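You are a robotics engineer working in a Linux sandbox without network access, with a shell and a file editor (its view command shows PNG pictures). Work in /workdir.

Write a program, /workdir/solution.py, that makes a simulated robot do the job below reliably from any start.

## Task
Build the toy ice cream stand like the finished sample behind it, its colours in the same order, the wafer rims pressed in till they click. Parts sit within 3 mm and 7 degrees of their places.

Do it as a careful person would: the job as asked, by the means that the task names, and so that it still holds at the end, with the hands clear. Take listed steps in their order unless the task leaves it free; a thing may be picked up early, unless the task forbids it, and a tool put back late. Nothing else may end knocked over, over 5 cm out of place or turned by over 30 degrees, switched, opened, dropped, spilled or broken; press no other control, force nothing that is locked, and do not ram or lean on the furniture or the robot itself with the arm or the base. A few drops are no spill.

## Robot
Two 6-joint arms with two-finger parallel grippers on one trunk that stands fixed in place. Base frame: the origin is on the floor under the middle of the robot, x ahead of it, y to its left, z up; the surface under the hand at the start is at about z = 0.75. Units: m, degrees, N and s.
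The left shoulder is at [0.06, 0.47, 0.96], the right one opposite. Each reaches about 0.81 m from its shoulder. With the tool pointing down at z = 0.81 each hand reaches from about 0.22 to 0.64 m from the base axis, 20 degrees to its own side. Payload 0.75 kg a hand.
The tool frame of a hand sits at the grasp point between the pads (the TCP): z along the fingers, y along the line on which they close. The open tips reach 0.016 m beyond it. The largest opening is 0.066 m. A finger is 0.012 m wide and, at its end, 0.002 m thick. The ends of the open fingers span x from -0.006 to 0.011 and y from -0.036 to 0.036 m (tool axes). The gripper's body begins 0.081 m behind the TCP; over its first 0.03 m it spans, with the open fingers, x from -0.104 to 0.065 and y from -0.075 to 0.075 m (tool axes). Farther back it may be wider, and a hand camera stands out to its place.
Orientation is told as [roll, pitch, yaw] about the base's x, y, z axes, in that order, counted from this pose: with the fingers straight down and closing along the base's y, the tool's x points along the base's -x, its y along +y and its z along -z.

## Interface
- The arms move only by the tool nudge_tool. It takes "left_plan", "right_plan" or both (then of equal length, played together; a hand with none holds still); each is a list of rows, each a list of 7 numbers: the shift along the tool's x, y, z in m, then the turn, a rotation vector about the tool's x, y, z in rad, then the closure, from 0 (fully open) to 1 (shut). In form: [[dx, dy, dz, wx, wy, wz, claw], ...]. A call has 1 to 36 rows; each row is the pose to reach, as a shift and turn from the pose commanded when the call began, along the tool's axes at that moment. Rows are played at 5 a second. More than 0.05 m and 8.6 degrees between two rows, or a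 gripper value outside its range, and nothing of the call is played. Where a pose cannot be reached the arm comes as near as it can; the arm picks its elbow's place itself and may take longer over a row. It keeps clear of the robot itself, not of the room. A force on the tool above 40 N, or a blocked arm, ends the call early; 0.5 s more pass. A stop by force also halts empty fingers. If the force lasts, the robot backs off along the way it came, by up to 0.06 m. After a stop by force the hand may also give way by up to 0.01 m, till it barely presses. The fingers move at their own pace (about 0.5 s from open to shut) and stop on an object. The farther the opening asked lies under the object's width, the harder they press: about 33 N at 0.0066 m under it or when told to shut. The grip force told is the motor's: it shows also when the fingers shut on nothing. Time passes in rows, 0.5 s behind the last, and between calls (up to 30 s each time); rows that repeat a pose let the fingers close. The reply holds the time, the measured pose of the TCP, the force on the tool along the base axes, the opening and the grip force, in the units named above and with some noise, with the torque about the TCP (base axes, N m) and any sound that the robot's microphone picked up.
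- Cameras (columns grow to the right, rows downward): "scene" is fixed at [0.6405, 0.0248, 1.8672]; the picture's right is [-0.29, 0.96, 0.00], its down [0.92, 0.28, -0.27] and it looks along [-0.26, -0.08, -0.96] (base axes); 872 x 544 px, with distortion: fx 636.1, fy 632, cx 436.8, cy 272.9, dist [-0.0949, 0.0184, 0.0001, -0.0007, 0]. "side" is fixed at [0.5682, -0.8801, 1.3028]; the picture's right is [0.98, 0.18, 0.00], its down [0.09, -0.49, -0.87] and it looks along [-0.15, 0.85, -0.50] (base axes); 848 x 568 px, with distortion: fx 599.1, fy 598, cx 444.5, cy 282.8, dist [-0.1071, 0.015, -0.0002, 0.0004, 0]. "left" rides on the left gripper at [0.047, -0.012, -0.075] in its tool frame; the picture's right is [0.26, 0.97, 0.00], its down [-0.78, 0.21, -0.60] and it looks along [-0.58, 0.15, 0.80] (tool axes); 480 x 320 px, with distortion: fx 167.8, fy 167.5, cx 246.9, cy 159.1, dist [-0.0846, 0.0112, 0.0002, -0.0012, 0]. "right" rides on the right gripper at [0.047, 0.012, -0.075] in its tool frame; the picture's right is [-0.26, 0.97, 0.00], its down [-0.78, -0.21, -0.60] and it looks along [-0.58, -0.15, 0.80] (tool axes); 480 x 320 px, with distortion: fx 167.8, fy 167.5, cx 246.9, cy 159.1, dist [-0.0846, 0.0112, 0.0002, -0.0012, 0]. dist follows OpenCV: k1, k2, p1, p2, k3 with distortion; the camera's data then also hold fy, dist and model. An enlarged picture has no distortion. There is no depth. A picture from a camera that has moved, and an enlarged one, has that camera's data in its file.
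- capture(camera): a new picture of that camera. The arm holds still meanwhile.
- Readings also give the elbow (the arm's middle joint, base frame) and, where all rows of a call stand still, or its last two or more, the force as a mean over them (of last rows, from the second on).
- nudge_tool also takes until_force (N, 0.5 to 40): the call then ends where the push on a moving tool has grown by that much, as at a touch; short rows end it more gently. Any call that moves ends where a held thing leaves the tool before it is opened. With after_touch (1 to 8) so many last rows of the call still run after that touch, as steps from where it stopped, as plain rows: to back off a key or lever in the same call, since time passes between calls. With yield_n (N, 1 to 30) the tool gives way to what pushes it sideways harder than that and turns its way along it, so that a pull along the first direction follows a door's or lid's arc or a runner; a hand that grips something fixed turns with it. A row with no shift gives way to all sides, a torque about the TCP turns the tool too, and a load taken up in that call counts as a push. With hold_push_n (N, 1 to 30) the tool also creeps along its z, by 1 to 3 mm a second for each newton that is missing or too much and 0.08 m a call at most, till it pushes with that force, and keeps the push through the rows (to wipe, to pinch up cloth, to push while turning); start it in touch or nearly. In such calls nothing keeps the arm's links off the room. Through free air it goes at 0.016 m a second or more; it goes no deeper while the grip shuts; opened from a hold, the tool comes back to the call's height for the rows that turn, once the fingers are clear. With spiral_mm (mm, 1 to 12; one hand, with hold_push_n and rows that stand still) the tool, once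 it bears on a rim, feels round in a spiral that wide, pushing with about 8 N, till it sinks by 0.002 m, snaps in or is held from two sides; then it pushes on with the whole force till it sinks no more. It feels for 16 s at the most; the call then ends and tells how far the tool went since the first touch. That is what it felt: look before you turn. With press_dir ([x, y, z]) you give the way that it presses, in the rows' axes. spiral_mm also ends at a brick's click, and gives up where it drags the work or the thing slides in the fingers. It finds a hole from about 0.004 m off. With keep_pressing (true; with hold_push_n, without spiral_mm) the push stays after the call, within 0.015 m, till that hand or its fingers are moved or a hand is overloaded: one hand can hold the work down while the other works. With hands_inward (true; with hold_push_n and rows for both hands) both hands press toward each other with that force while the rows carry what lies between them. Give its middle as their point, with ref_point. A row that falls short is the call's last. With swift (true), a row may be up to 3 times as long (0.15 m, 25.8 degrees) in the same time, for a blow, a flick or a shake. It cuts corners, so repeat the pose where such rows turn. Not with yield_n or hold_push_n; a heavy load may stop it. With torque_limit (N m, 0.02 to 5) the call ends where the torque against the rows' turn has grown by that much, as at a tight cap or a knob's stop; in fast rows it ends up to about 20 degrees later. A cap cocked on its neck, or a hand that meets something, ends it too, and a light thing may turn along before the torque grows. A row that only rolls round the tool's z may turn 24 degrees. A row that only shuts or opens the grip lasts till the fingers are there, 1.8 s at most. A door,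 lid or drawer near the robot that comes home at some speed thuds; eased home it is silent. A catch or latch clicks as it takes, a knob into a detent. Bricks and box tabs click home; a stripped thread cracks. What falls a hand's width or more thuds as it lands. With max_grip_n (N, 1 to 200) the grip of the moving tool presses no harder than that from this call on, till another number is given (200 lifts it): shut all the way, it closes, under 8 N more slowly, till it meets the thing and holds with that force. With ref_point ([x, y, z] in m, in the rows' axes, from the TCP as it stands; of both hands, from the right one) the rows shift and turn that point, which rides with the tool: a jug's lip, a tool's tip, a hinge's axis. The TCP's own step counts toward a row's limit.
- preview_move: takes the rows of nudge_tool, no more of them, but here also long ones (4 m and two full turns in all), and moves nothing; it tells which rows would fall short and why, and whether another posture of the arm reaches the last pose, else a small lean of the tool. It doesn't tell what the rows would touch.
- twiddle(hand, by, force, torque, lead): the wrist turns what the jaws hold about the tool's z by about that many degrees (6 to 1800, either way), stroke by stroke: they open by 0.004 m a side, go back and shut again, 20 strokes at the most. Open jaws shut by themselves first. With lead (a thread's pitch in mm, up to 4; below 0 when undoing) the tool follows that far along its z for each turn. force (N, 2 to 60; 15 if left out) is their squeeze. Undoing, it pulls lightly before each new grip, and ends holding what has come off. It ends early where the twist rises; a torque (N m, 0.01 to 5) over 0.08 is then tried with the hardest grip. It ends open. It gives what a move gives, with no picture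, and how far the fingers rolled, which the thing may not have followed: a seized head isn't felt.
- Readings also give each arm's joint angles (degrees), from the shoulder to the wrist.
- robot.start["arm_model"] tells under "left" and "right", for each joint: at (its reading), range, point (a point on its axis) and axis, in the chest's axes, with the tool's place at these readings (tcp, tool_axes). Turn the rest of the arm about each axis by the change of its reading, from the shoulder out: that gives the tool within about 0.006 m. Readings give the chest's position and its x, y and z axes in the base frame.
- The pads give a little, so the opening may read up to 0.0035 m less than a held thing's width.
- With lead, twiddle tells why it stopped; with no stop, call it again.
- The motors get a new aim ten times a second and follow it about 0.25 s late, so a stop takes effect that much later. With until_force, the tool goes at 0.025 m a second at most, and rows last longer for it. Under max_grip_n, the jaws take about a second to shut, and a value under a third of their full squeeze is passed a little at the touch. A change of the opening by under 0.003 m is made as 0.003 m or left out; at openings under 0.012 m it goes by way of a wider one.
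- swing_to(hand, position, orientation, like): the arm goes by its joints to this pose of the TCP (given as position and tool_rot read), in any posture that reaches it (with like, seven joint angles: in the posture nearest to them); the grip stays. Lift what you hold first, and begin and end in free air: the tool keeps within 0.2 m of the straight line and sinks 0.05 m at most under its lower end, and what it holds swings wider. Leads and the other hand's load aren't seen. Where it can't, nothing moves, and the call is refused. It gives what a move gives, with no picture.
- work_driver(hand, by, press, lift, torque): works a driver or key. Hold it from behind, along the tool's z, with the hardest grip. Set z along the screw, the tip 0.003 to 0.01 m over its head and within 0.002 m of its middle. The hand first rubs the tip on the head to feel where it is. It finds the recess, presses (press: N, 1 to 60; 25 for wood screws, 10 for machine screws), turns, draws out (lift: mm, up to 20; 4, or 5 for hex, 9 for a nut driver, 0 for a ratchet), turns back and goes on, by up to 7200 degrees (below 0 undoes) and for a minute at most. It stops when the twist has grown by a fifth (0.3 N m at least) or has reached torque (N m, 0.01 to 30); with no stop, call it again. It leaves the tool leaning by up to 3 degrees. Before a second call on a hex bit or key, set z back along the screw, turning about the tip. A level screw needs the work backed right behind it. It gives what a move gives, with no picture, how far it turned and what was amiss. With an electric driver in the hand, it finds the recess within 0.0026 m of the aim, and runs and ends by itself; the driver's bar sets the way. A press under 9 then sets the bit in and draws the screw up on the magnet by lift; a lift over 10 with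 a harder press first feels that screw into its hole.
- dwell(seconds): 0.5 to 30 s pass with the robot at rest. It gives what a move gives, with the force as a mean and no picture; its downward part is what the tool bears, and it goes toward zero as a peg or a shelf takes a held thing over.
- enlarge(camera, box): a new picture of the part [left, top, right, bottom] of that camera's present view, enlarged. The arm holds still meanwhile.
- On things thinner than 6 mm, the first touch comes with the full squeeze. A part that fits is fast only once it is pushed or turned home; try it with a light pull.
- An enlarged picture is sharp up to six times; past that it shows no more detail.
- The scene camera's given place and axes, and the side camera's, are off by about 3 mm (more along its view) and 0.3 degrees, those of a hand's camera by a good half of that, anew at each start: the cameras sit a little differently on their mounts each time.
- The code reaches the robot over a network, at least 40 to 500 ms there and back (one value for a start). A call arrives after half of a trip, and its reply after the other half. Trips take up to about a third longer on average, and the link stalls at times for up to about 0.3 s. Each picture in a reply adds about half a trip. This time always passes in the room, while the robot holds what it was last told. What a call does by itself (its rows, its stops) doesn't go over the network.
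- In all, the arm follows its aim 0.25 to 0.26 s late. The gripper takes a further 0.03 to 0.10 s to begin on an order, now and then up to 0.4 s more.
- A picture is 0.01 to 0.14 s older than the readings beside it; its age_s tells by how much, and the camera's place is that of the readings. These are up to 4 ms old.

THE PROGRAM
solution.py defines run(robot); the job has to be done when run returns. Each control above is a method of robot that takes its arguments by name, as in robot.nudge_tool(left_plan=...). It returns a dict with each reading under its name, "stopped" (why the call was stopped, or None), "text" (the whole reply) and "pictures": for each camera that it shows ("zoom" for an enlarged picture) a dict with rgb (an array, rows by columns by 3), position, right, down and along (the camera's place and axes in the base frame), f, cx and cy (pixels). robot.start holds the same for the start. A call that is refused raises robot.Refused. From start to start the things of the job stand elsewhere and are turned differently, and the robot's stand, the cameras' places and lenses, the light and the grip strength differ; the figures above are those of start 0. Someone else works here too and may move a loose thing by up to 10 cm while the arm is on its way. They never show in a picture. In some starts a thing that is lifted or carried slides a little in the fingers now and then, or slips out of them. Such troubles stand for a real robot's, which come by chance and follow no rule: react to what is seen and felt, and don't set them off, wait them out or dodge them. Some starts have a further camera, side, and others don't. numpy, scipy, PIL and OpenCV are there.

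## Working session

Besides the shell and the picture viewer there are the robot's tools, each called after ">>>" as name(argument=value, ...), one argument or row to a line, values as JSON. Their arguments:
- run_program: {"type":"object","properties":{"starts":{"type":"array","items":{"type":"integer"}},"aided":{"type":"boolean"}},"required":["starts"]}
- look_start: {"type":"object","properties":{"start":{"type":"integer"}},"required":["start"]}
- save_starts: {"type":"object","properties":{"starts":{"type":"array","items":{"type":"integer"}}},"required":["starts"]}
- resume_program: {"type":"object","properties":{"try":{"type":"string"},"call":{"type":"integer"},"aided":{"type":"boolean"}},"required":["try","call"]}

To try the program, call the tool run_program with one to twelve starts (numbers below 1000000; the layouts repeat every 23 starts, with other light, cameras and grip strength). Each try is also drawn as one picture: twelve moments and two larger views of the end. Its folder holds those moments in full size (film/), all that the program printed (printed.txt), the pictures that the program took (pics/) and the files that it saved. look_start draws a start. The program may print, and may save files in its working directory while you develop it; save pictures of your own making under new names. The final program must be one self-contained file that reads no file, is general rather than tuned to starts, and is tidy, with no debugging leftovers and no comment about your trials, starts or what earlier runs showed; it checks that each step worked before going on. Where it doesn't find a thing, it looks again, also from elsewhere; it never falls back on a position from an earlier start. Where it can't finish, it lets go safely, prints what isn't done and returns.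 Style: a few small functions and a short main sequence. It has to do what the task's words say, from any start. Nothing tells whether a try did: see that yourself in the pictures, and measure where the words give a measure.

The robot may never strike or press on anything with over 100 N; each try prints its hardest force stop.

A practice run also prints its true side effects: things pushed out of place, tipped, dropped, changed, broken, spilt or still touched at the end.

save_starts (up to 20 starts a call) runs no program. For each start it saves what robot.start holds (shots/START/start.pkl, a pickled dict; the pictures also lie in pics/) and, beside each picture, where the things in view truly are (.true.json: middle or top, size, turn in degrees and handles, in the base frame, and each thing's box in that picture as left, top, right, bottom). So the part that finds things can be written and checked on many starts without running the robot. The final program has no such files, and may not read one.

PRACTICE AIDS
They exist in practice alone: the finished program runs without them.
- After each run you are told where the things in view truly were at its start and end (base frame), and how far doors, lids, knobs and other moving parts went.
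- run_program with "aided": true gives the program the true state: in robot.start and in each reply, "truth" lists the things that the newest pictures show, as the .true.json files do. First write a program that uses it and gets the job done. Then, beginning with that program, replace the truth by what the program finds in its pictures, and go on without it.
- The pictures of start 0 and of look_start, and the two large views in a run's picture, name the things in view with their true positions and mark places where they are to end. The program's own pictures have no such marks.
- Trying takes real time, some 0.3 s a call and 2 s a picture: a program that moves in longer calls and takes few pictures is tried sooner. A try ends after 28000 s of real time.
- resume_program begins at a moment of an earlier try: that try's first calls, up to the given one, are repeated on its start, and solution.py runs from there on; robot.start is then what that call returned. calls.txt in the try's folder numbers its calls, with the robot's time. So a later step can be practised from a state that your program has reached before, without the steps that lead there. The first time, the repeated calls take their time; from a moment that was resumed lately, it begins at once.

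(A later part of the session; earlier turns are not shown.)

```bash
cd /workdir && cat tools/lg.sh && wc -l runs/049_start86/log.txt && cut -c1-220 runs/049_start86/log.txt | head -150
```

```text
#!/bin/bash
# lg.sh RUNGLOB : brief log
for r in /workdir/runs/$1*; do echo "== $r"; grep -E "PICK|PUT|PRESS|Trying|BAD|False|heard|stopp|survey new: \[\(|missing \[\(|Error" $r/log.txt | sed -E 's/ cpu=[0-9]+//; s/ q \[.*//; s/ t=[0-9]+//; s/ +/ /g' | cut -c1-130; grep TRUE $r/log.txt | tail -1; done
246 runs/049_start86/log.txt
begin errors:
   #65 survey new: [] missing []
      TRUE base [0.51, -0.023, 0.758] -92.0
#65 t=107 cpu=47 PICK pillar red [304.8  65.1 790. ] tilt 0 left usual [ 0 48  0  0  9 10] w 23.8 tool 10 q [-65.   36.9  87.   15.2  57.2  72.5]
   #70 refit pillar [ 0.1 -0.  -0. ][0.  0.  0.2] share 0.98   ERR[ 0.1 -0.1 -0. ] 0.0 0.6
   #72 refit pillar [-0.1  0.1 -0. ][ 0. -0.  0.] share 0.83   ERR[ 0.1 -0.1 -0. ] 0.0 0.6
   #75 shut (7,) 23.6
   #76 shut (200,) 22.9
   #78 in_hand gap 22.9/23.8 [ 0.6 -0.2  0.2][ 0.1 -0.2 -0. ] share 0.97  ERR[ 0.  -0.6 -0. ] -0.2 -0.2
#78 PUT base [513.1  83.9 753.9]
   #82 in_hand gap 22.9/23.8 [-0.  -0.   0.1][0.1 0.2 0.1] share 0.97  ERR[-0.9  0.1 -0.1] -0.1 0.2
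   #82 refit base [-0.2 -0.1 -0. ][-0. -0.  0.] share 0.59   ERR[ 0.1  0.1 -0.1] 0.0 -0.2
   #82 lower q [ -38.6   51.9   49.3   -5.5   70.8 -124.3] tool 11
      #83 at [ 0.9 -4.2 11.9][-10.   -5.    0.1] F [ 7.5 -5.4 -2.4]
      #84 at [ 0.7 -5.1 16. ][-10.8  -5.5  -0.3] F [ 6.8 -6.7 -2.7]
      #85 at [ 0.6 -3.9 16.4][-10.7  -5.3  -0.1] F [-0.6 -0.2 -3.9]
      #86 at [ 1.  -4.  16.8][-10.7  -5.3  -0. ] F [ 1.2 -0.5 -3.5]
      #87 at [ 3.7 -3.9 17.6][-10.6  -6.   -0.1] F [ 4.6 -2.9 -3.5]
      #88 at [ 4.6 -2.9 14.7][-10.6  -6.3   0.5] F [ 1.  -0.8  1.7]
      #89 at [ 0.4  0.5 10.3][-10.7  -6.1   0.3] F [ 8.6 -6.9 -2.8]
      #90 at [-0.7  1.4  8.1][-3.5 -2.3  0.2] F [-6.7  5.4  0.9]
      #91 at [-0.3  1.8 -0.4][ 0.1 -0.2  0.3] F [-8.2  7.1  1.3]
   #92 in_hand gap 22.9/23.8 [-0.1  0.1 -0. ][-0.3 -0.2 -0.1] share 0.84  ERR[-0.1 -0.2 -0.5] 0.2 0.2
   #92 refit base [-0.5  0.  -0. ][-0.  -0.   0.2] share 0.54   ERR[-0.4 -0.9 -0.1] 0.0 0.1
   sits_at True [-0.4  1.8 -0.4][0.2 0.2 0.1]
   #98 refit pillar [ 1.2 -0.5  1.7][ 0.1 -0.2  0. ] share 0.92   ERR[-0.1 -0.8  1.2] 0.3 0.2
   #98 refit base [ 0.1  0.3 -0. ][-0.  -0.   0.1] share 0.62   ERR[-0.2 -0.6 -0.1] 0.0 0.1
   sits_at True [0.6 0.9 1.3][ 0.3 -0.1  0.1]
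      above pillar True 0.95
   #100 survey new: [] missing []
      TRUE base [0.51, -0.022, 0.758] -92.0 pi(-109,0,44;0,0)
#100 t=192 cpu=49 PICK pillar red [ 369.5 -263.3  790. ] tilt 0 right usual [ 0 48  0  0  9  0] w 23.8 tool 0 q [ 32.3  21.9 112.7   2.8  47.4  -5.2]
   #104 refit pillar [ 0. -0.  0.][0.  0.  2.2] share 0.98   ERR[-0.2  0.5  0. ] 0.0 0.1
   #106 refit pillar [-0.  0. -0.][ 0.  -0.   0.1] share 0.99   ERR[-0.2  0.5  0. ] 0.0 0.3
      settle [0.7 1.7 4.3][-0.  -0.1  0.2] [0.2 1.6 1.9][ 0.1 -0.1  0.3] [0.7 0.6 1.5][ 0.1 -0.1  0.1] [0.5 0.5 1.2][ 0.1 -0.1 -0. ]
   #111 shut (7,) 23.6
   #112 shut (200,) 22.9
   #114 in_hand gap 22.9/23.8 [-0.1  0.6  0.1][ 0.1 -0.2 -0.1] share 1.00  ERR[0.7 0.1 0. ] 0.4 -0.1
#114 PUT base [ 505.7 -131.8  753.9]
   #117 in_hand gap 22.9/23.8 [-0.1  0.   0. ][0.1 0.1 0. ] share 0.95  ERR[-0.8 -0.4  0.1] -0.4 0.2
   #117 refit base [-0.   0.6 -0. ][ 0.  -0.  -0.1] share 0.77   ERR[-0.2  0.1 -0.1] 0.0 0.0
   #117 lower q [  36.3   49.8   52.7    2.4   78.5 -168.5] tool 1
      #118 at [ 3.1  0.1 12.3][ -0.8 -11.3   0.5] F [ 8.2  5.8 -2.6]
      #119 at [ 4.7  0.3 16.8][ -0.5 -12.1   0.4] F [ 7.9  6.2 -2.1]
      #120 at [ 4.6  1.2 15.2][ -0.1 -12.3   0. ] F [0.8 1.1 1.8]
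      #121 at [ 0.3 -1.   9.8][ -0.4 -12.2   0.2] F [ 8.1  5.4 -2.2]
      #122 at [-2.2 -1.   8. ][-0.2 -4.1 -0. ] F [-7.5 -4.5 -0.6]
      #123 at [-1.7 -0.5  0.1][-0.   0.1 -0.1] F [-9.5 -5.8 -0.2]
   #124 in_hand gap 22.9/23.8 [-0.  -0.1  0. ][ 0.2 -0.   0.1] share 1.00  ERR[-0.9 -0.4 -0.2] 0.1 -0.2
   #124 refit base [-1.2  0.1 -0. ][ 0.  -0.  -0.4] share 0.75   ERR[-0.4  0.2 -0.1] 0.0 -0.3
   sits_at True [-0.1  0.3 -0. ][0.1 0.1 0.2]
   #130 refit pillar [ 1.1 -0.4  0.6][ 0.1 -0.2 -0.1] share 1.00   ERR[0.  0.1 0.4] 0.2 -0.2
   #130 refit base [ 0.1  0.2 -0. ][ 0. -0. -0.] share 0.83   ERR[-0.3  0.4 -0.2] 0.0 -0.4
   sits_at True [-0.  -0.9  0.5][  0.3  -0.  -59.9]
      above pillar True 1.00
   #132 survey new: [] missing []
      TRUE base [0.509, -0.022, 0.758] -92.0 pi(-108,0,44;0,0) pi(108,-0,44;0,0)
#132 t=241 cpu=55 PICK cone brown [333.2 -79.7 768.5] tilt 81 right usual [  0  69  30   0  10 -80] w 54.0 tool 1 q [ 58.2  38.8  87.2   1.5  55.  -85.3]
      settle [1.  2.8 1.1][ 0.3 -0.2 -0.2] [ 1.3 -1.4 -3.4][-0.3 -0.1  0. ] [ 0.6 -2.3 -2.9][-0.5  0.2 -0.1] [ 0.7 -2.  -2.5][-0.4  0.2 -0.1]
   #139 refit cone [-0.4  0.3 -1.6][-0.1 -0.3 -0. ] share 1.00   ERR[-0.4  0.4 -1.2] 0.3 -
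      settle [ 0.5 -1.3 30. ][-0.5  0.4  0. ] [3.7 0.  4.5][ 0.4 -0.5  0.4] [ 2.6 -0.1  2. ][ 0.4 -0.1 -0.1] [ 2.  -1.3  0.7][-0.1 -0.  -0.2]
   #143 refit cone [ 0.  -0.1  0.1][-0.1 -0.1  0. ] share 0.77   ERR[-0.4  0.4 -1.2] 0.4 -
      settle [ 1.8 -0.1  5. ][ 0.5 -0.1 -0.2] [ 1.4 -1.1  1. ][-0.   0.  -0.1] [1.4 1.  0.8][ 0.4 -0.2 -0.1] [ 0.4 -1.6  0.9][-0.3  0.1 -0.3] [ 0.3 -0.2  0.8][-0.1 -0.1  0.1]
   #149 shut (7,) 52.4
   #150 shut (15,) 51.5
   #152 in_hand gap 51.5/54.0 [ 0.5  0.6 -0.7][-0.2  0.9  1.2] share 1.00  ERR[-0.3  0.3 -0.1] 1.5 -
#152 PUT None [ 410.  -483.9  750.8]
   #154 in_hand gap 51.5/54.0 [ 0.  -0.   0.1][-0.2  0.2  0. ] share 1.00  ERR[-0.   0.7 -1. ] 0.9 -
   #154 lower q [  2.7  14.1 116.9  15.2  50.8 -92.8] tool 9
      #155 at [ 1.   0.7 21.7][ 0.  -0.3 -0.1] F [0.5 0.4 1.9]
      #156 at [-1.4  0.5 21.1][0.  0.4 0.2] F [-0.2  0.1 -1.2]
      #157 at [-0.2  0.7 21.1][0.1 0.1 0. ] F [ 1.4 -0.5 -0.4]
      #158 at [-1.1  0.7 -1. ][ 0.1 -0.  -0. ] F [-0.9 -0.4  2.6]
   #159 in_hand gap 51.5/54.0 [ 0.1  0.  -0.3][0.  0.2 0. ] share 1.00  ERR[-0.3  1.2 -1. ] 0.9 -
   sits_at True [-0.9  1.3 -0.8][-0.2 -0.1  0. ]
   #165 refit cone [0.1 0.4 1.1][ 0.1 -0.7  0.5] share 1.00   ERR[-0.7  0.6  0.1] -0.2 -
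   #167 survey new: [] missing []
      TRUE base [0.509, -0.022, 0.758] -92.0 pi(-108,0,44;0,0) pi(108,-0,44;0,0)
#167 t=293 cpu=57 PICK deck teal [382.1 -25.9 755. ] tilt 0 right usual [ 0  5  0  0 -1 30] w 55.8 tool 30 q [ 44.8  41.8  90.3  43.6  33.2 107.5]
   #171 refit deck [ 0.1  0.  -0. ][-0.  0. -0.] share 1.00   ERR[ 0.2 -0.2  0.1] 0.0 0.1
   #173 refit deck [-0.1 -0.   0. ][-0.  0.  0.] share 1.00   ERR[ 0.1 -0.2  0.1] 0.0 0.2
   #176 shut (7,) 55.8
   #177 shut (200,) 55.5
   #179 in_hand gap 55.5/55.8 [ 0.1  0.9 -0.8][0.2 0.1 0.1] share 1.00  ERR[-0.4  0.   0.1] -0.6 0.1
#179 PUT base [507.7 -22.8 817.8]
      #181 {} stopped in row 5 (right hand): the held thing left the tool; the commanded pose is now the measured one stopped in row 5 (right hand): the held thing left the tool; the commanded pose is now the measured on
Trying again: the right arm was stopped: stopped in row 5 (right hand): the held thing left the tool; the commanded pose is now the measured one
      above deck False 0.05
   #189 survey new: [('deck', [481.0, 9.0, 755.0], 0), ('cone', [398.0, 59.0, 762.0], 72)] missing []
      TRUE base [0.509, -0.022, 0.758] -92.0 de(-26,-25,21;13,0) pi(-108,0,44;0,0) pi(108,-0,44;-1,0)
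#189 t=323 cpu=77 PICK deck teal [481.3   8.7 755. ] tilt 0 left IMPROV [104.    5.    1.6   0.   -2.2  -2. ] w 56.0 tool 2 q [ -43.5   51.1   64.9    4.9   64.  -146. ]
   #195 refit deck [-4.4  1.5 -0. ][ 0.  -0.  -0.3] share 0.84 FAR  ERR[ -6.9   6.4 -15.8] 0.0 -0.8 !!
   #197 refit deck [-0.8 -0.1  0. ][0.  0.  0.1] share 0.60   ERR[ -7.7   6.3 -15.8] 0.0 -0.7 !!
      #200 {} stopped in row 1 (left hand): the force on the tool passed its limit at 40 N (the readings are from after the stop); the commanded pose is now the measured one stops so far: 1, the hardest at 40 N | stopped
      HELD [ 3.9 -1.4 18.3][-0.8 -0.9  0.3] [ 5.  -1.7 17.7][-0.8 -1.3  0.3] [ 7.9 -3.1 18.3][-1.  -2.   0.2] q [ -43.7   48.5   66.3    5.5   63.2 -146.5] want [ -43.7   50.2   66.8    4.9   63.1 -146.1] F [-2.5  1.3  1
Trying again: the left arm was stopped: stopped in row 1 (left hand): the force on the tool passed its limit at 40 N (the readings are from after the stop); the commanded pose is now the measured one
      #201 {} None stops so far: 1, the hardest at 40 N
      #202 {} None stops so far: 1, the hardest at 40 N
      #203 {'max_grip_n': 200} None stops so far: 1, the hardest at 40 N
      #204 {} None stops so far: 1, the hardest at 40 N
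      #206 {} None stops so far: 1, the hardest at 40 N
      #208 {} None stops so far: 1, the hardest at 40 N
      #210 {} None stops so far: 1, the hardest at 40 N
      #212 {} None stops so far: 1, the hardest at 40 N
      #214 {} None stops so far: 1, the hardest at 40 N
      #216 {} None stops so far: 1, the hardest at 40 N
      #218 {} None stops so far: 1, the hardest at 40 N
      #220 {} None stops so far: 1, the hardest at 40 N
      #221 {'max_grip_n': 200} None stops so far: 1, the hardest at 40 N
      #222 {} None stops so far: 1, the hardest at 40 N
      #224 {} None stops so far: 1, the hardest at 40 N
      #226 {} None stops so far: 1, the hardest at 40 N
      #228 {} None stops so far: 1, the hardest at 40 N
      #230 {} None stops so far: 1, the hardest at 40 N
      #232 {} None stops so far: 1, the hardest at 40 N
      #234 {} None stops so far: 1, the hardest at 40 N
      #236 {} None stops so far: 1, the hardest at 40 N
      #238 {} None stops so far: 1, the hardest at 40 N
      above deck False 0.04
   #251 survey new: [('deck', [467.0, 9.0, 755.0], 0), ('scoop', [668.0, -451.0, 776.0], 0), ('scoop', [636.0, -253.0, 776.0], 0), ('scoop', [619.0, -357.0, 776.0], 0), ('cone', [409.0, -449.0, 762.0], 72), ('cone', [339
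      TRUE base [0.509, -0.022, 0.758] -92.0 de(-26,-40,21;1,0) pi(-108,0,44;0,0) pi(108,-0,44;0,0)
#251 t=447 cpu=122 PICK cone brown [397.8  59.2 761.8] tilt 72 left usual [  0  69  30   0  10 -60] w 54.0 tool 12 q [-53.6  36.4  94.2   8.1  36.6 167.8]
      #253 {'max_grip_n': 200} None stops so far: 1, the hardest at 40 N
      #254 {} None stops so far: 1, the hardest at 40 N
      #255 {} None stops so far: 1, the hardest at 40 N
      #256 {} None stops so far: 1, the hardest at 40 N
   #257 refit cone [-0.3  0.1 -0.6][-0.   0.3  0.1] share 0.99   ERR[-0.4 -0.1 -0.6] -0.5 -
      #258 {} None stops so far: 1, the hardest at 40 N
   #259 refit cone [-0.  -0.1  0.1][-0.2  0.3  0.2] share 1.00   ERR[-0.4 -0.2 -0.4] -0.6 -
      #260 {} None stops so far: 1, the hardest at 40 N
      #261 {} None stops so far: 1, the hardest at 40 N
      #262 {} None stops so far: 1, the hardest at 40 N
      settle [-0.1  0.2  3.6][-0.   0.  -0.2] [ 0.8 -1.   1. ][-0.3 -0.1 -0.1] [0.2 0.2 0.4][ 0.1  0.1 -0.2]
      #263 {'max_grip_n': 7} None stops so far: 1, the hardest at 40 N
   #263 shut (7,) 53.0
      #264 {'max_grip_n': 15} None stops so far: 1, the hardest at 40 N
   #264 shut (15,) 52.1
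      #265 {} None stops so far: 1, the hardest at 40 N
   #266 in_hand gap 52.1/54.0 [ 0.1 -0.2 -0.7][ 0.3 -0.3  0.1] share 0.99  ERR[-0.7 -0.3  0. ] -0.6 -
#266 PUT None [266.7  72.5 750.8]
      #267 {} None stops so far: 1, the hardest at 40 N
      #268 {} None stops so far: 1, the hardest at 40 N
   #269 in_hand gap 52.1/54.0 [ 0.  -0.2 -0.2][-0.7 -0.  -0.2] share 0.99  ERR[-0.1  0.2  1. ] -0.4 -
   #269 lower q [-60.6  48.6  56.3   0.7  85.3 -15. ] tool 12
      #270 {} None stops so far: 1, the hardest at 40 N
      #270 at [-1.4 -1.2 20.1][-0.1 -0.2  0.3] F [-0.3 -1.3  2.2]
      #271 {} None stops so far: 1, the hardest at 40 N
      #271 at [-0.5  0.3 20. ][0.1 0.  0.2] F [-4.7  7.9  1.4]
      #272 {} None stops so far: 1, the hardest at 40 N
      #272 at [0.4 0.4 0.6][-0.1 -0.2 -0. ] F [0.5 0.6 7. ]
```

View /workdir/runs/049_start86/film.png

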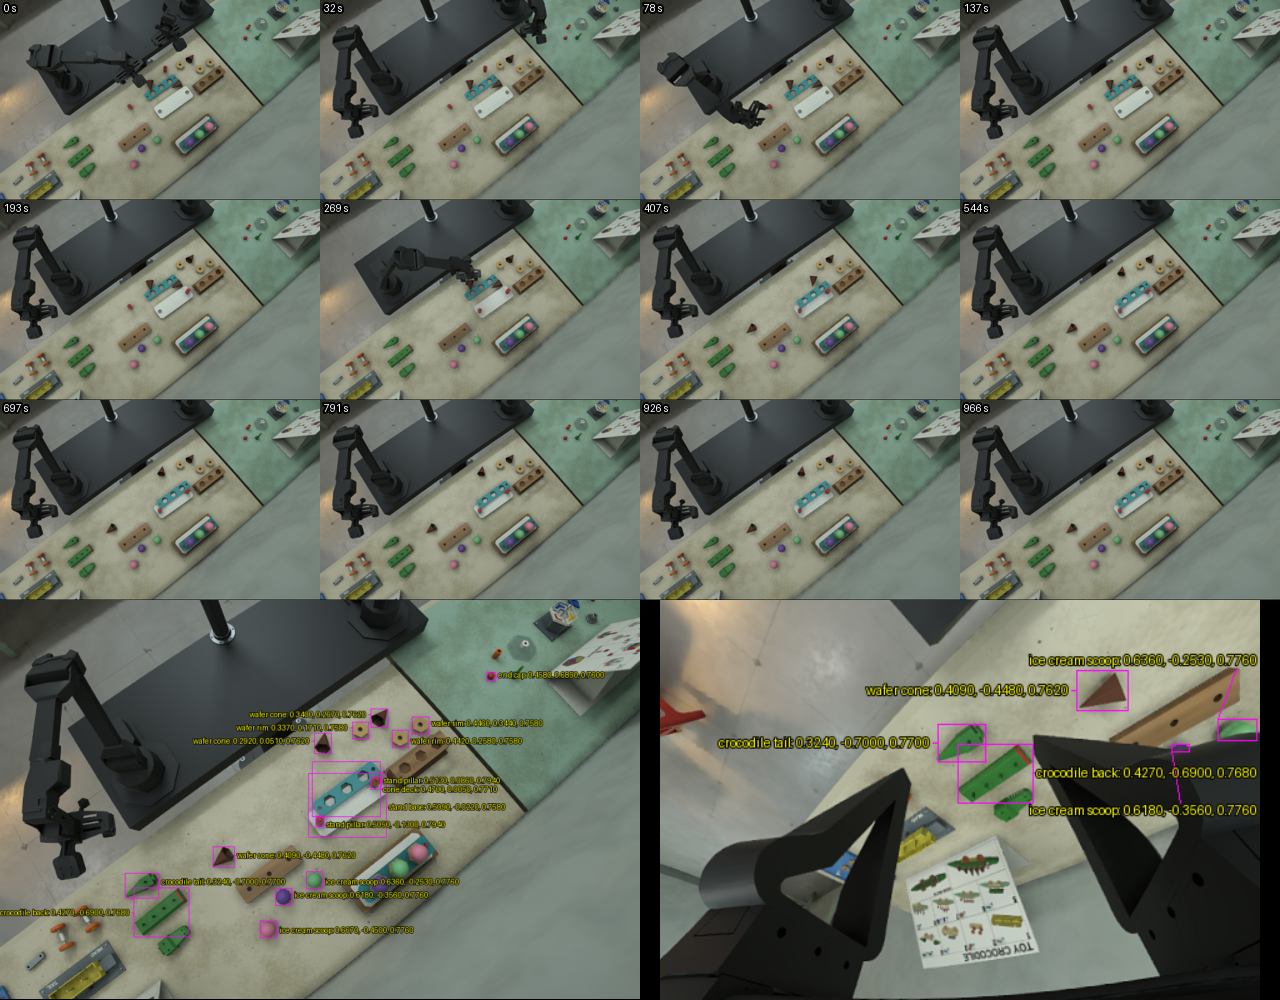

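```bash
cd /workdir && cat src/p1_geometry.py
```

```text
"""Builds the toy ice cream stand like the sample behind it.

The overhead camera finds the parts.  The hand cameras tell where a hand truly is and how a part
sits in its fingers, by fitting the parts' known outlines to the picture.  Every grasp is planned
together with its placement, so that the arm can reach both and touches nothing else.
"""
import copy
import functools
import itertools

import cv2
import numpy as np
from scipy.optimize import least_squares, linear_sum_assignment
from scipy.spatial.distance import cdist
from scipy.spatial.transform import Rotation

MM, DEG, TINY = 1e-3, np.pi / 180, 1e-5
TABLE = 0.75
ORIGIN, UP = np.zeros(3), np.array([0.0, 0.0, 1.0])
MM_AND_DEG = np.repeat([MM, DEG], 3)
CHANCE = np.random.default_rng(0)


class Failed(Exception):
    """A step did not work out."""


# ---------------------------------------------------------------- poses

def norm(v):
    return np.linalg.norm(v, axis=-1)


def unit(v):
    return v / np.maximum(norm(v), 1e-12)[..., None]


def turn(vector):
    """Rotation matrices of rotation vectors."""
    vector = np.array(vector, float)
    return Rotation.from_rotvec(vector.reshape(-1, 3)).as_matrix().reshape(vector.shape + (3,))


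def rx(angle):
    return turn(np.multiply.outer(angle, [1, 0, 0]))


def ry(angle):
    return turn(np.multiply.outer(angle, [0, 1, 0]))


def rz(angle):
    return turn(np.multiply.outer(angle, UP))


def pose(R=np.eye(3), p=(0, 0, 0)):
    T = np.zeros(np.broadcast_shapes(np.shape(R)[:-2], np.shape(p)[:-1]) + (4, 4))
    T[..., :3, :3], T[..., :3, 3], T[..., 3, 3] = R, p, 1
    return T


def shift(x=0.0, y=0.0, z=0.0):
    return pose(p=(x, y, z))


def above(T, height):
    return pose(p=np.multiply.outer(height, UP)) @ T


inv = np.linalg.inv


def apply(T, points):
    """Points moved by a pose, or by each of many poses."""
    return points @ np.swapaxes(T[..., :3, :3], -1, -2) + (T[..., None, :3, 3] if T.ndim > 2 else T[:3, 3])


def twist(x, pivot=ORIGIN):
    """The motion that turns by x[3:] about the pivot and shifts by x[:3]."""
    R = turn(x[..., 3:])
    return pose(R, pivot + x[..., :3] - R @ pivot)


def untwist(T, pivot=ORIGIN):
    return np.r_[apply(T, pivot) - pivot, Rotation.from_matrix(T[:3, :3]).as_rotvec()]


def apart(A, B):
    """Distance and angle between two poses."""
    x = untwist(B @ inv(A), A[:3, 3])
    return norm(x[:3]), norm(x[3:])


def tilt_of(T):
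    return np.arccos(np.clip(T[..., 2, 2], -1, 1))


def wrap(angle):
    return (angle + np.pi) % (2 * np.pi) - np.pi


# ---------------------------------------------------------------- shapes (sizes in mm)

def ring(n, radius, z, x=0):
    a = np.arange(n) * 2 * np.pi / n
    return np.c_[x + radius * np.cos(a), radius * np.sin(a), np.full(n, z)] * MM


def hexagon(flats, z, x=0):
    return ring(6, flats / np.sqrt(3), z, x)


def oblong(x0, x1, y0, y1, z):
    return np.array([(x1, y1, z), (x0, y1, z), (x0, y0, z), (x1, y0, z)]) * MM


def octagon(length, width, cut, z):
    a, b = length / 2, width / 2
    half = [(a, b - cut), (a - cut, b), (cut - a, b), (-a, b - cut)]
    return np.array([(s * x, s * y, z) for s in (1, -1) for x, y in half]) * MM


class Solid:
    """A convex body through a stack of outlines.  An edge is its two ends and two face normals."""

    def __init__(self, *outlines):
        V = np.array(outlines)
        W = np.roll(V, -1, 1)
        side = unit(np.cross(W[1:] - V[:-1], V[1:] - W[:-1]))
        cap = np.broadcast_to(UP, V[:1].shape)
        faces = np.concatenate([-cap, side, cap])
        normals = np.vstack([-UP, side.reshape(-1, 3), UP])
        anchors = np.vstack([V[0, 0], V[:-1].reshape(-1, 3), V[-1, 0]])
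        self.normals, self.offsets = normals, (normals * anchors).sum(1)
        self.corners = V.reshape(-1, 3)
        self.middle = self.corners.mean(0)
        self.radius = norm(self.corners - self.middle).max()
        self.edges = np.concatenate([np.stack([V, W, faces[:-1], faces[1:]], 2).reshape(-1, 4, 3),
                                     np.stack([V[:-1], V[1:], side, np.roll(side, 1, 1)], 2).reshape(-1, 4, 3)])

    def distance(self, points):
        return (points @ self.normals.T - self.offsets).max(-1)


def box(x0, x1, y0, y1, z0, z1):
    return Solid(oblong(x0, x1, y0, y1, z0), oblong(x0, x1, y0, y1, z1))


def lathe(n, *profile):
    return Solid(*[ring(n, radius, z) for radius, z in profile])


def hexagonal(*profile):
    return Solid(*[hexagon(flats, z) for flats, z in profile])


def hole_edges(outline):
    ends, up = np.roll(outline, -1, 0), np.broadcast_to(UP, outline.shape)
    return np.stack([outline, ends, up, unit(np.cross(up, ends - outline))], 1)


class Shape:
    """Solids with holes in their top, and points along the edges that show in pictures."""

    def __init__(self, solids, holes=(), step=2.5, top_only=False):
        self.solids, self.holes = solids, holes
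        self.corners = np.vstack([s.corners for s in solids])
        self.middle = (self.corners.min(0) + self.corners.max(0)) / 2
        self.radius = norm(self.corners - self.middle).max()
        E = np.concatenate([s.edges for s in solids] + [hole_edges(h) for h in holes])
        if top_only:
            E = E[E[:, :2, 2].min(1) > self.corners[:, 2].max() - 1e-5]
        counts = np.maximum(1, np.round(norm(E[:, 1] - E[:, 0]) / (step * MM))).astype(int)
        t = np.concatenate([(np.arange(n) + .5) / n for n in counts])[:, None]
        E = np.repeat(E, counts, 0)
        self.points, self.along = E[:, 0] * (1 - t) + E[:, 1] * t, unit(E[:, 1] - E[:, 0])
        self.faces = E[:, 2:]
        self.sharp = (E[:, 2] * E[:, 3]).sum(1) < .7
        self.skin = self.surface_points()

    def distance(self, points):
        return np.min([s.distance(points) for s in self.solids], 0)

    def surface_points(self, cell=6 * MM):
        """Points about a cell apart all over the surface, for keeping clear of it."""
        low, high = self.corners.min(0), self.corners.max(0)
        grid = np.stack(np.meshgrid(*[np.linspace(a, b, int((b - a) / cell) + 2) for a, b in zip(low, high)]), -1)
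        found = [self.corners]
        for solid in self.solids:
            P = grid.reshape(-1, 3)
            P = P[np.abs(solid.distance(P)) < cell * .7]
            for _ in range(3):
                gaps = P @ solid.normals.T - solid.offsets
                P = P - solid.normals[gaps.argmax(1)] * gaps.max(1)[:, None]
            found.append(P)
        P = np.vstack(found)
        return P[np.unique(np.round(P / (cell * .6)), axis=0, return_index=True)[1]]


SOCKET_X, CONE_X = 108, 68
SHAPES = {
    'base': Shape([Solid(octagon(260, 92, 12, 0), octagon(260, 92, 12, 16))],
                  [hexagon(25, 16, x) for x in (-SOCKET_X, SOCKET_X)], 4, top_only=True),
    'deck': Shape([Solid(octagon(244, 55.8, 8, 0), octagon(244, 55.8, 8, 10))],
                  [hexagon(36, 10, x) for x in (-CONE_X, 0, CONE_X)]
                  + [ring(16, 6.8, 10, x) for x in (-SOCKET_X, SOCKET_X)], 4),
    'pillar': Shape([hexagonal((23.8, 0), (23.8, 63.2), (22.5, 63.9)), lathe(16, (6, 63.9), (6, 77), (4.05, 80))]),
    'cone': Shape([hexagonal((1.6, 0), (47.5, 69.5))], [hexagon(42, 69.5)]),
    'rim': Shape([hexagonal((34.8, 0), (41.6, 8.4)), hexagonal((50.9, 8.4), (50.9, 16), (49, 17))],
                 [ring(16, 8.5, 17)]),
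    'scoop': Shape([lathe(24, *[(22.85 * np.cos(a), 28.9 + 22.85 * np.sin(a)) for a in np.arange(-24, 90, 12) * DEG]),
                    lathe(22, *[(np.tile([r + tooth, r - tooth], 11), z)
                                for r, tooth, z in ((21.1, 1, 14.05), (23.5, 1.15, 17), (23.3, .8, 23), (22, 0, 26))]),
                    lathe(16, (4.55, 0), (6.35, 2), (6.35, 14.05))], step=3),
    'rack': Shape([box(-108, 108, -28, 28, 56, 66), box(-108, 108, -42, 42, 0, 6),
                   box(-108, -98, -28, 28, 6, 56), box(98, 108, -28, 28, 6, 56)],
                  [hexagon(36, 66, x) for x in (-CONE_X, 0, CONE_X)], 5),
    'board': Shape([box(-108, 108, -32, 32, 0, 19)], [ring(16, 7, 19, x) for x in (-CONE_X, 0, CONE_X)], 5),
    'plinth': Shape([box(-145, 145, -55, 55, 0, 50)], step=6),
}


TIP = 16.5 * MM


@functools.cache
def hand_shape(gap):
    """The gripper in its tool frame, with the fingertips this many mm apart."""
    sections = [(-70, -24, 29, 8.2, 26), (-48, -23, 29, 6.1, 25.5), (-20, -13.5, 19, 3.5, 17.5), (16.5, -.5, 10, 0, 2)]
    fingers = [Solid(*[oblong(x0, x1, *sorted((s * (gap / 2 + y0), s * (gap / 2 + y1))), z) for z, x0, x1, y0, y1 in sections])
               for s in (1, -1)]
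    pads = [box(-6, 6, y, y + 3, -16, 16) for y in (gap / 2, -gap / 2 - 3)]
    return fingers + pads + [box(-24, 24, -79, 79, -96, -65), box(-38, 34, -64, 64, -100, -86), box(20, 69, -29, 29, -96, -61),
                             box(-113, -30, -28, 28, -140, -86), box(-39, 29, -39, 39, -225, -96)]


class Thing:
    def __init__(self, kind, T, colour=None):
        self.kind, self.T, self.shape = kind, T, SHAPES[kind]
        self.colour = colour or COLOUR_OF[kind]

    @property
    def middle(self):
        return apply(self.T, self.shape.middle)

    def at(self, T):
        return Thing(self.kind, T, self.colour)

    def sits_at(self, T, beside, higher):
        """Whether its middle is no farther beside where it would be at T, and no corner farther above."""
        rise = (apply(self.T, self.shape.corners) - apply(T, self.shape.corners))[:, 2]
        return norm((self.middle - apply(T, self.shape.middle))[:2]) < beside and -12 * MM < rise.min() and rise.max() < higher


def move_along(things, motion):
    for thing in things:
        thing.T = motion @ thing.T


COLOUR_OF = {'base': 'white', 'deck': 'teal', 'pillar': 'red', 'cone': 'brown', 'rim': 'tan',
             'rack': 'wood', 'board': 'wood', 'plinth': 'wood'}
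FLAVOURS = ('pink', 'green', 'purple')

# Where each part belongs, in the frame of the base.
PILLAR_Z, DECK_Z, CONE_Z, RIM_Z, SCOOP_Z = np.array([4, 68, 26, 87.1, 89.7]) * MM


def place_of(kind, slot):
    across = {'pillar': SOCKET_X, 'deck': 0}.get(kind, CONE_X) * slot * MM
    return shift(across, 0, {'pillar': PILLAR_Z, 'deck': DECK_Z, 'cone': CONE_Z, 'rim': RIM_Z, 'scoop': SCOOP_Z}[kind])


def seats(holder, kind):
    """The poses of parts of this kind in the holes of a holder."""
    height = {('rack', 'cone'): 14 * MM, ('board', 'scoop'): 5 * MM}.get((holder.kind, kind))
    return [holder.T @ shift(x * MM, 0, height) for x in (-CONE_X, 0, CONE_X) if height]


def sample_things(T, flavours=('any',) * 3):
    """The finished stand on its plinth."""
    base = T @ shift(z=50 * MM)
    things = [Thing('plinth', T), Thing('base', base)]
    things += [Thing(kind, base @ place_of(kind, slot)) for kind, slots in
               (('pillar', (-1, 1)), ('deck', (0,)), ('cone', (-1, 0, 1)), ('rim', (-1, 0, 1))) for slot in slots]
    return things + [Thing('scoop', base @ place_of('scoop', slot), f) for slot, f in zip((-1, 0, 1), flavours)]
```

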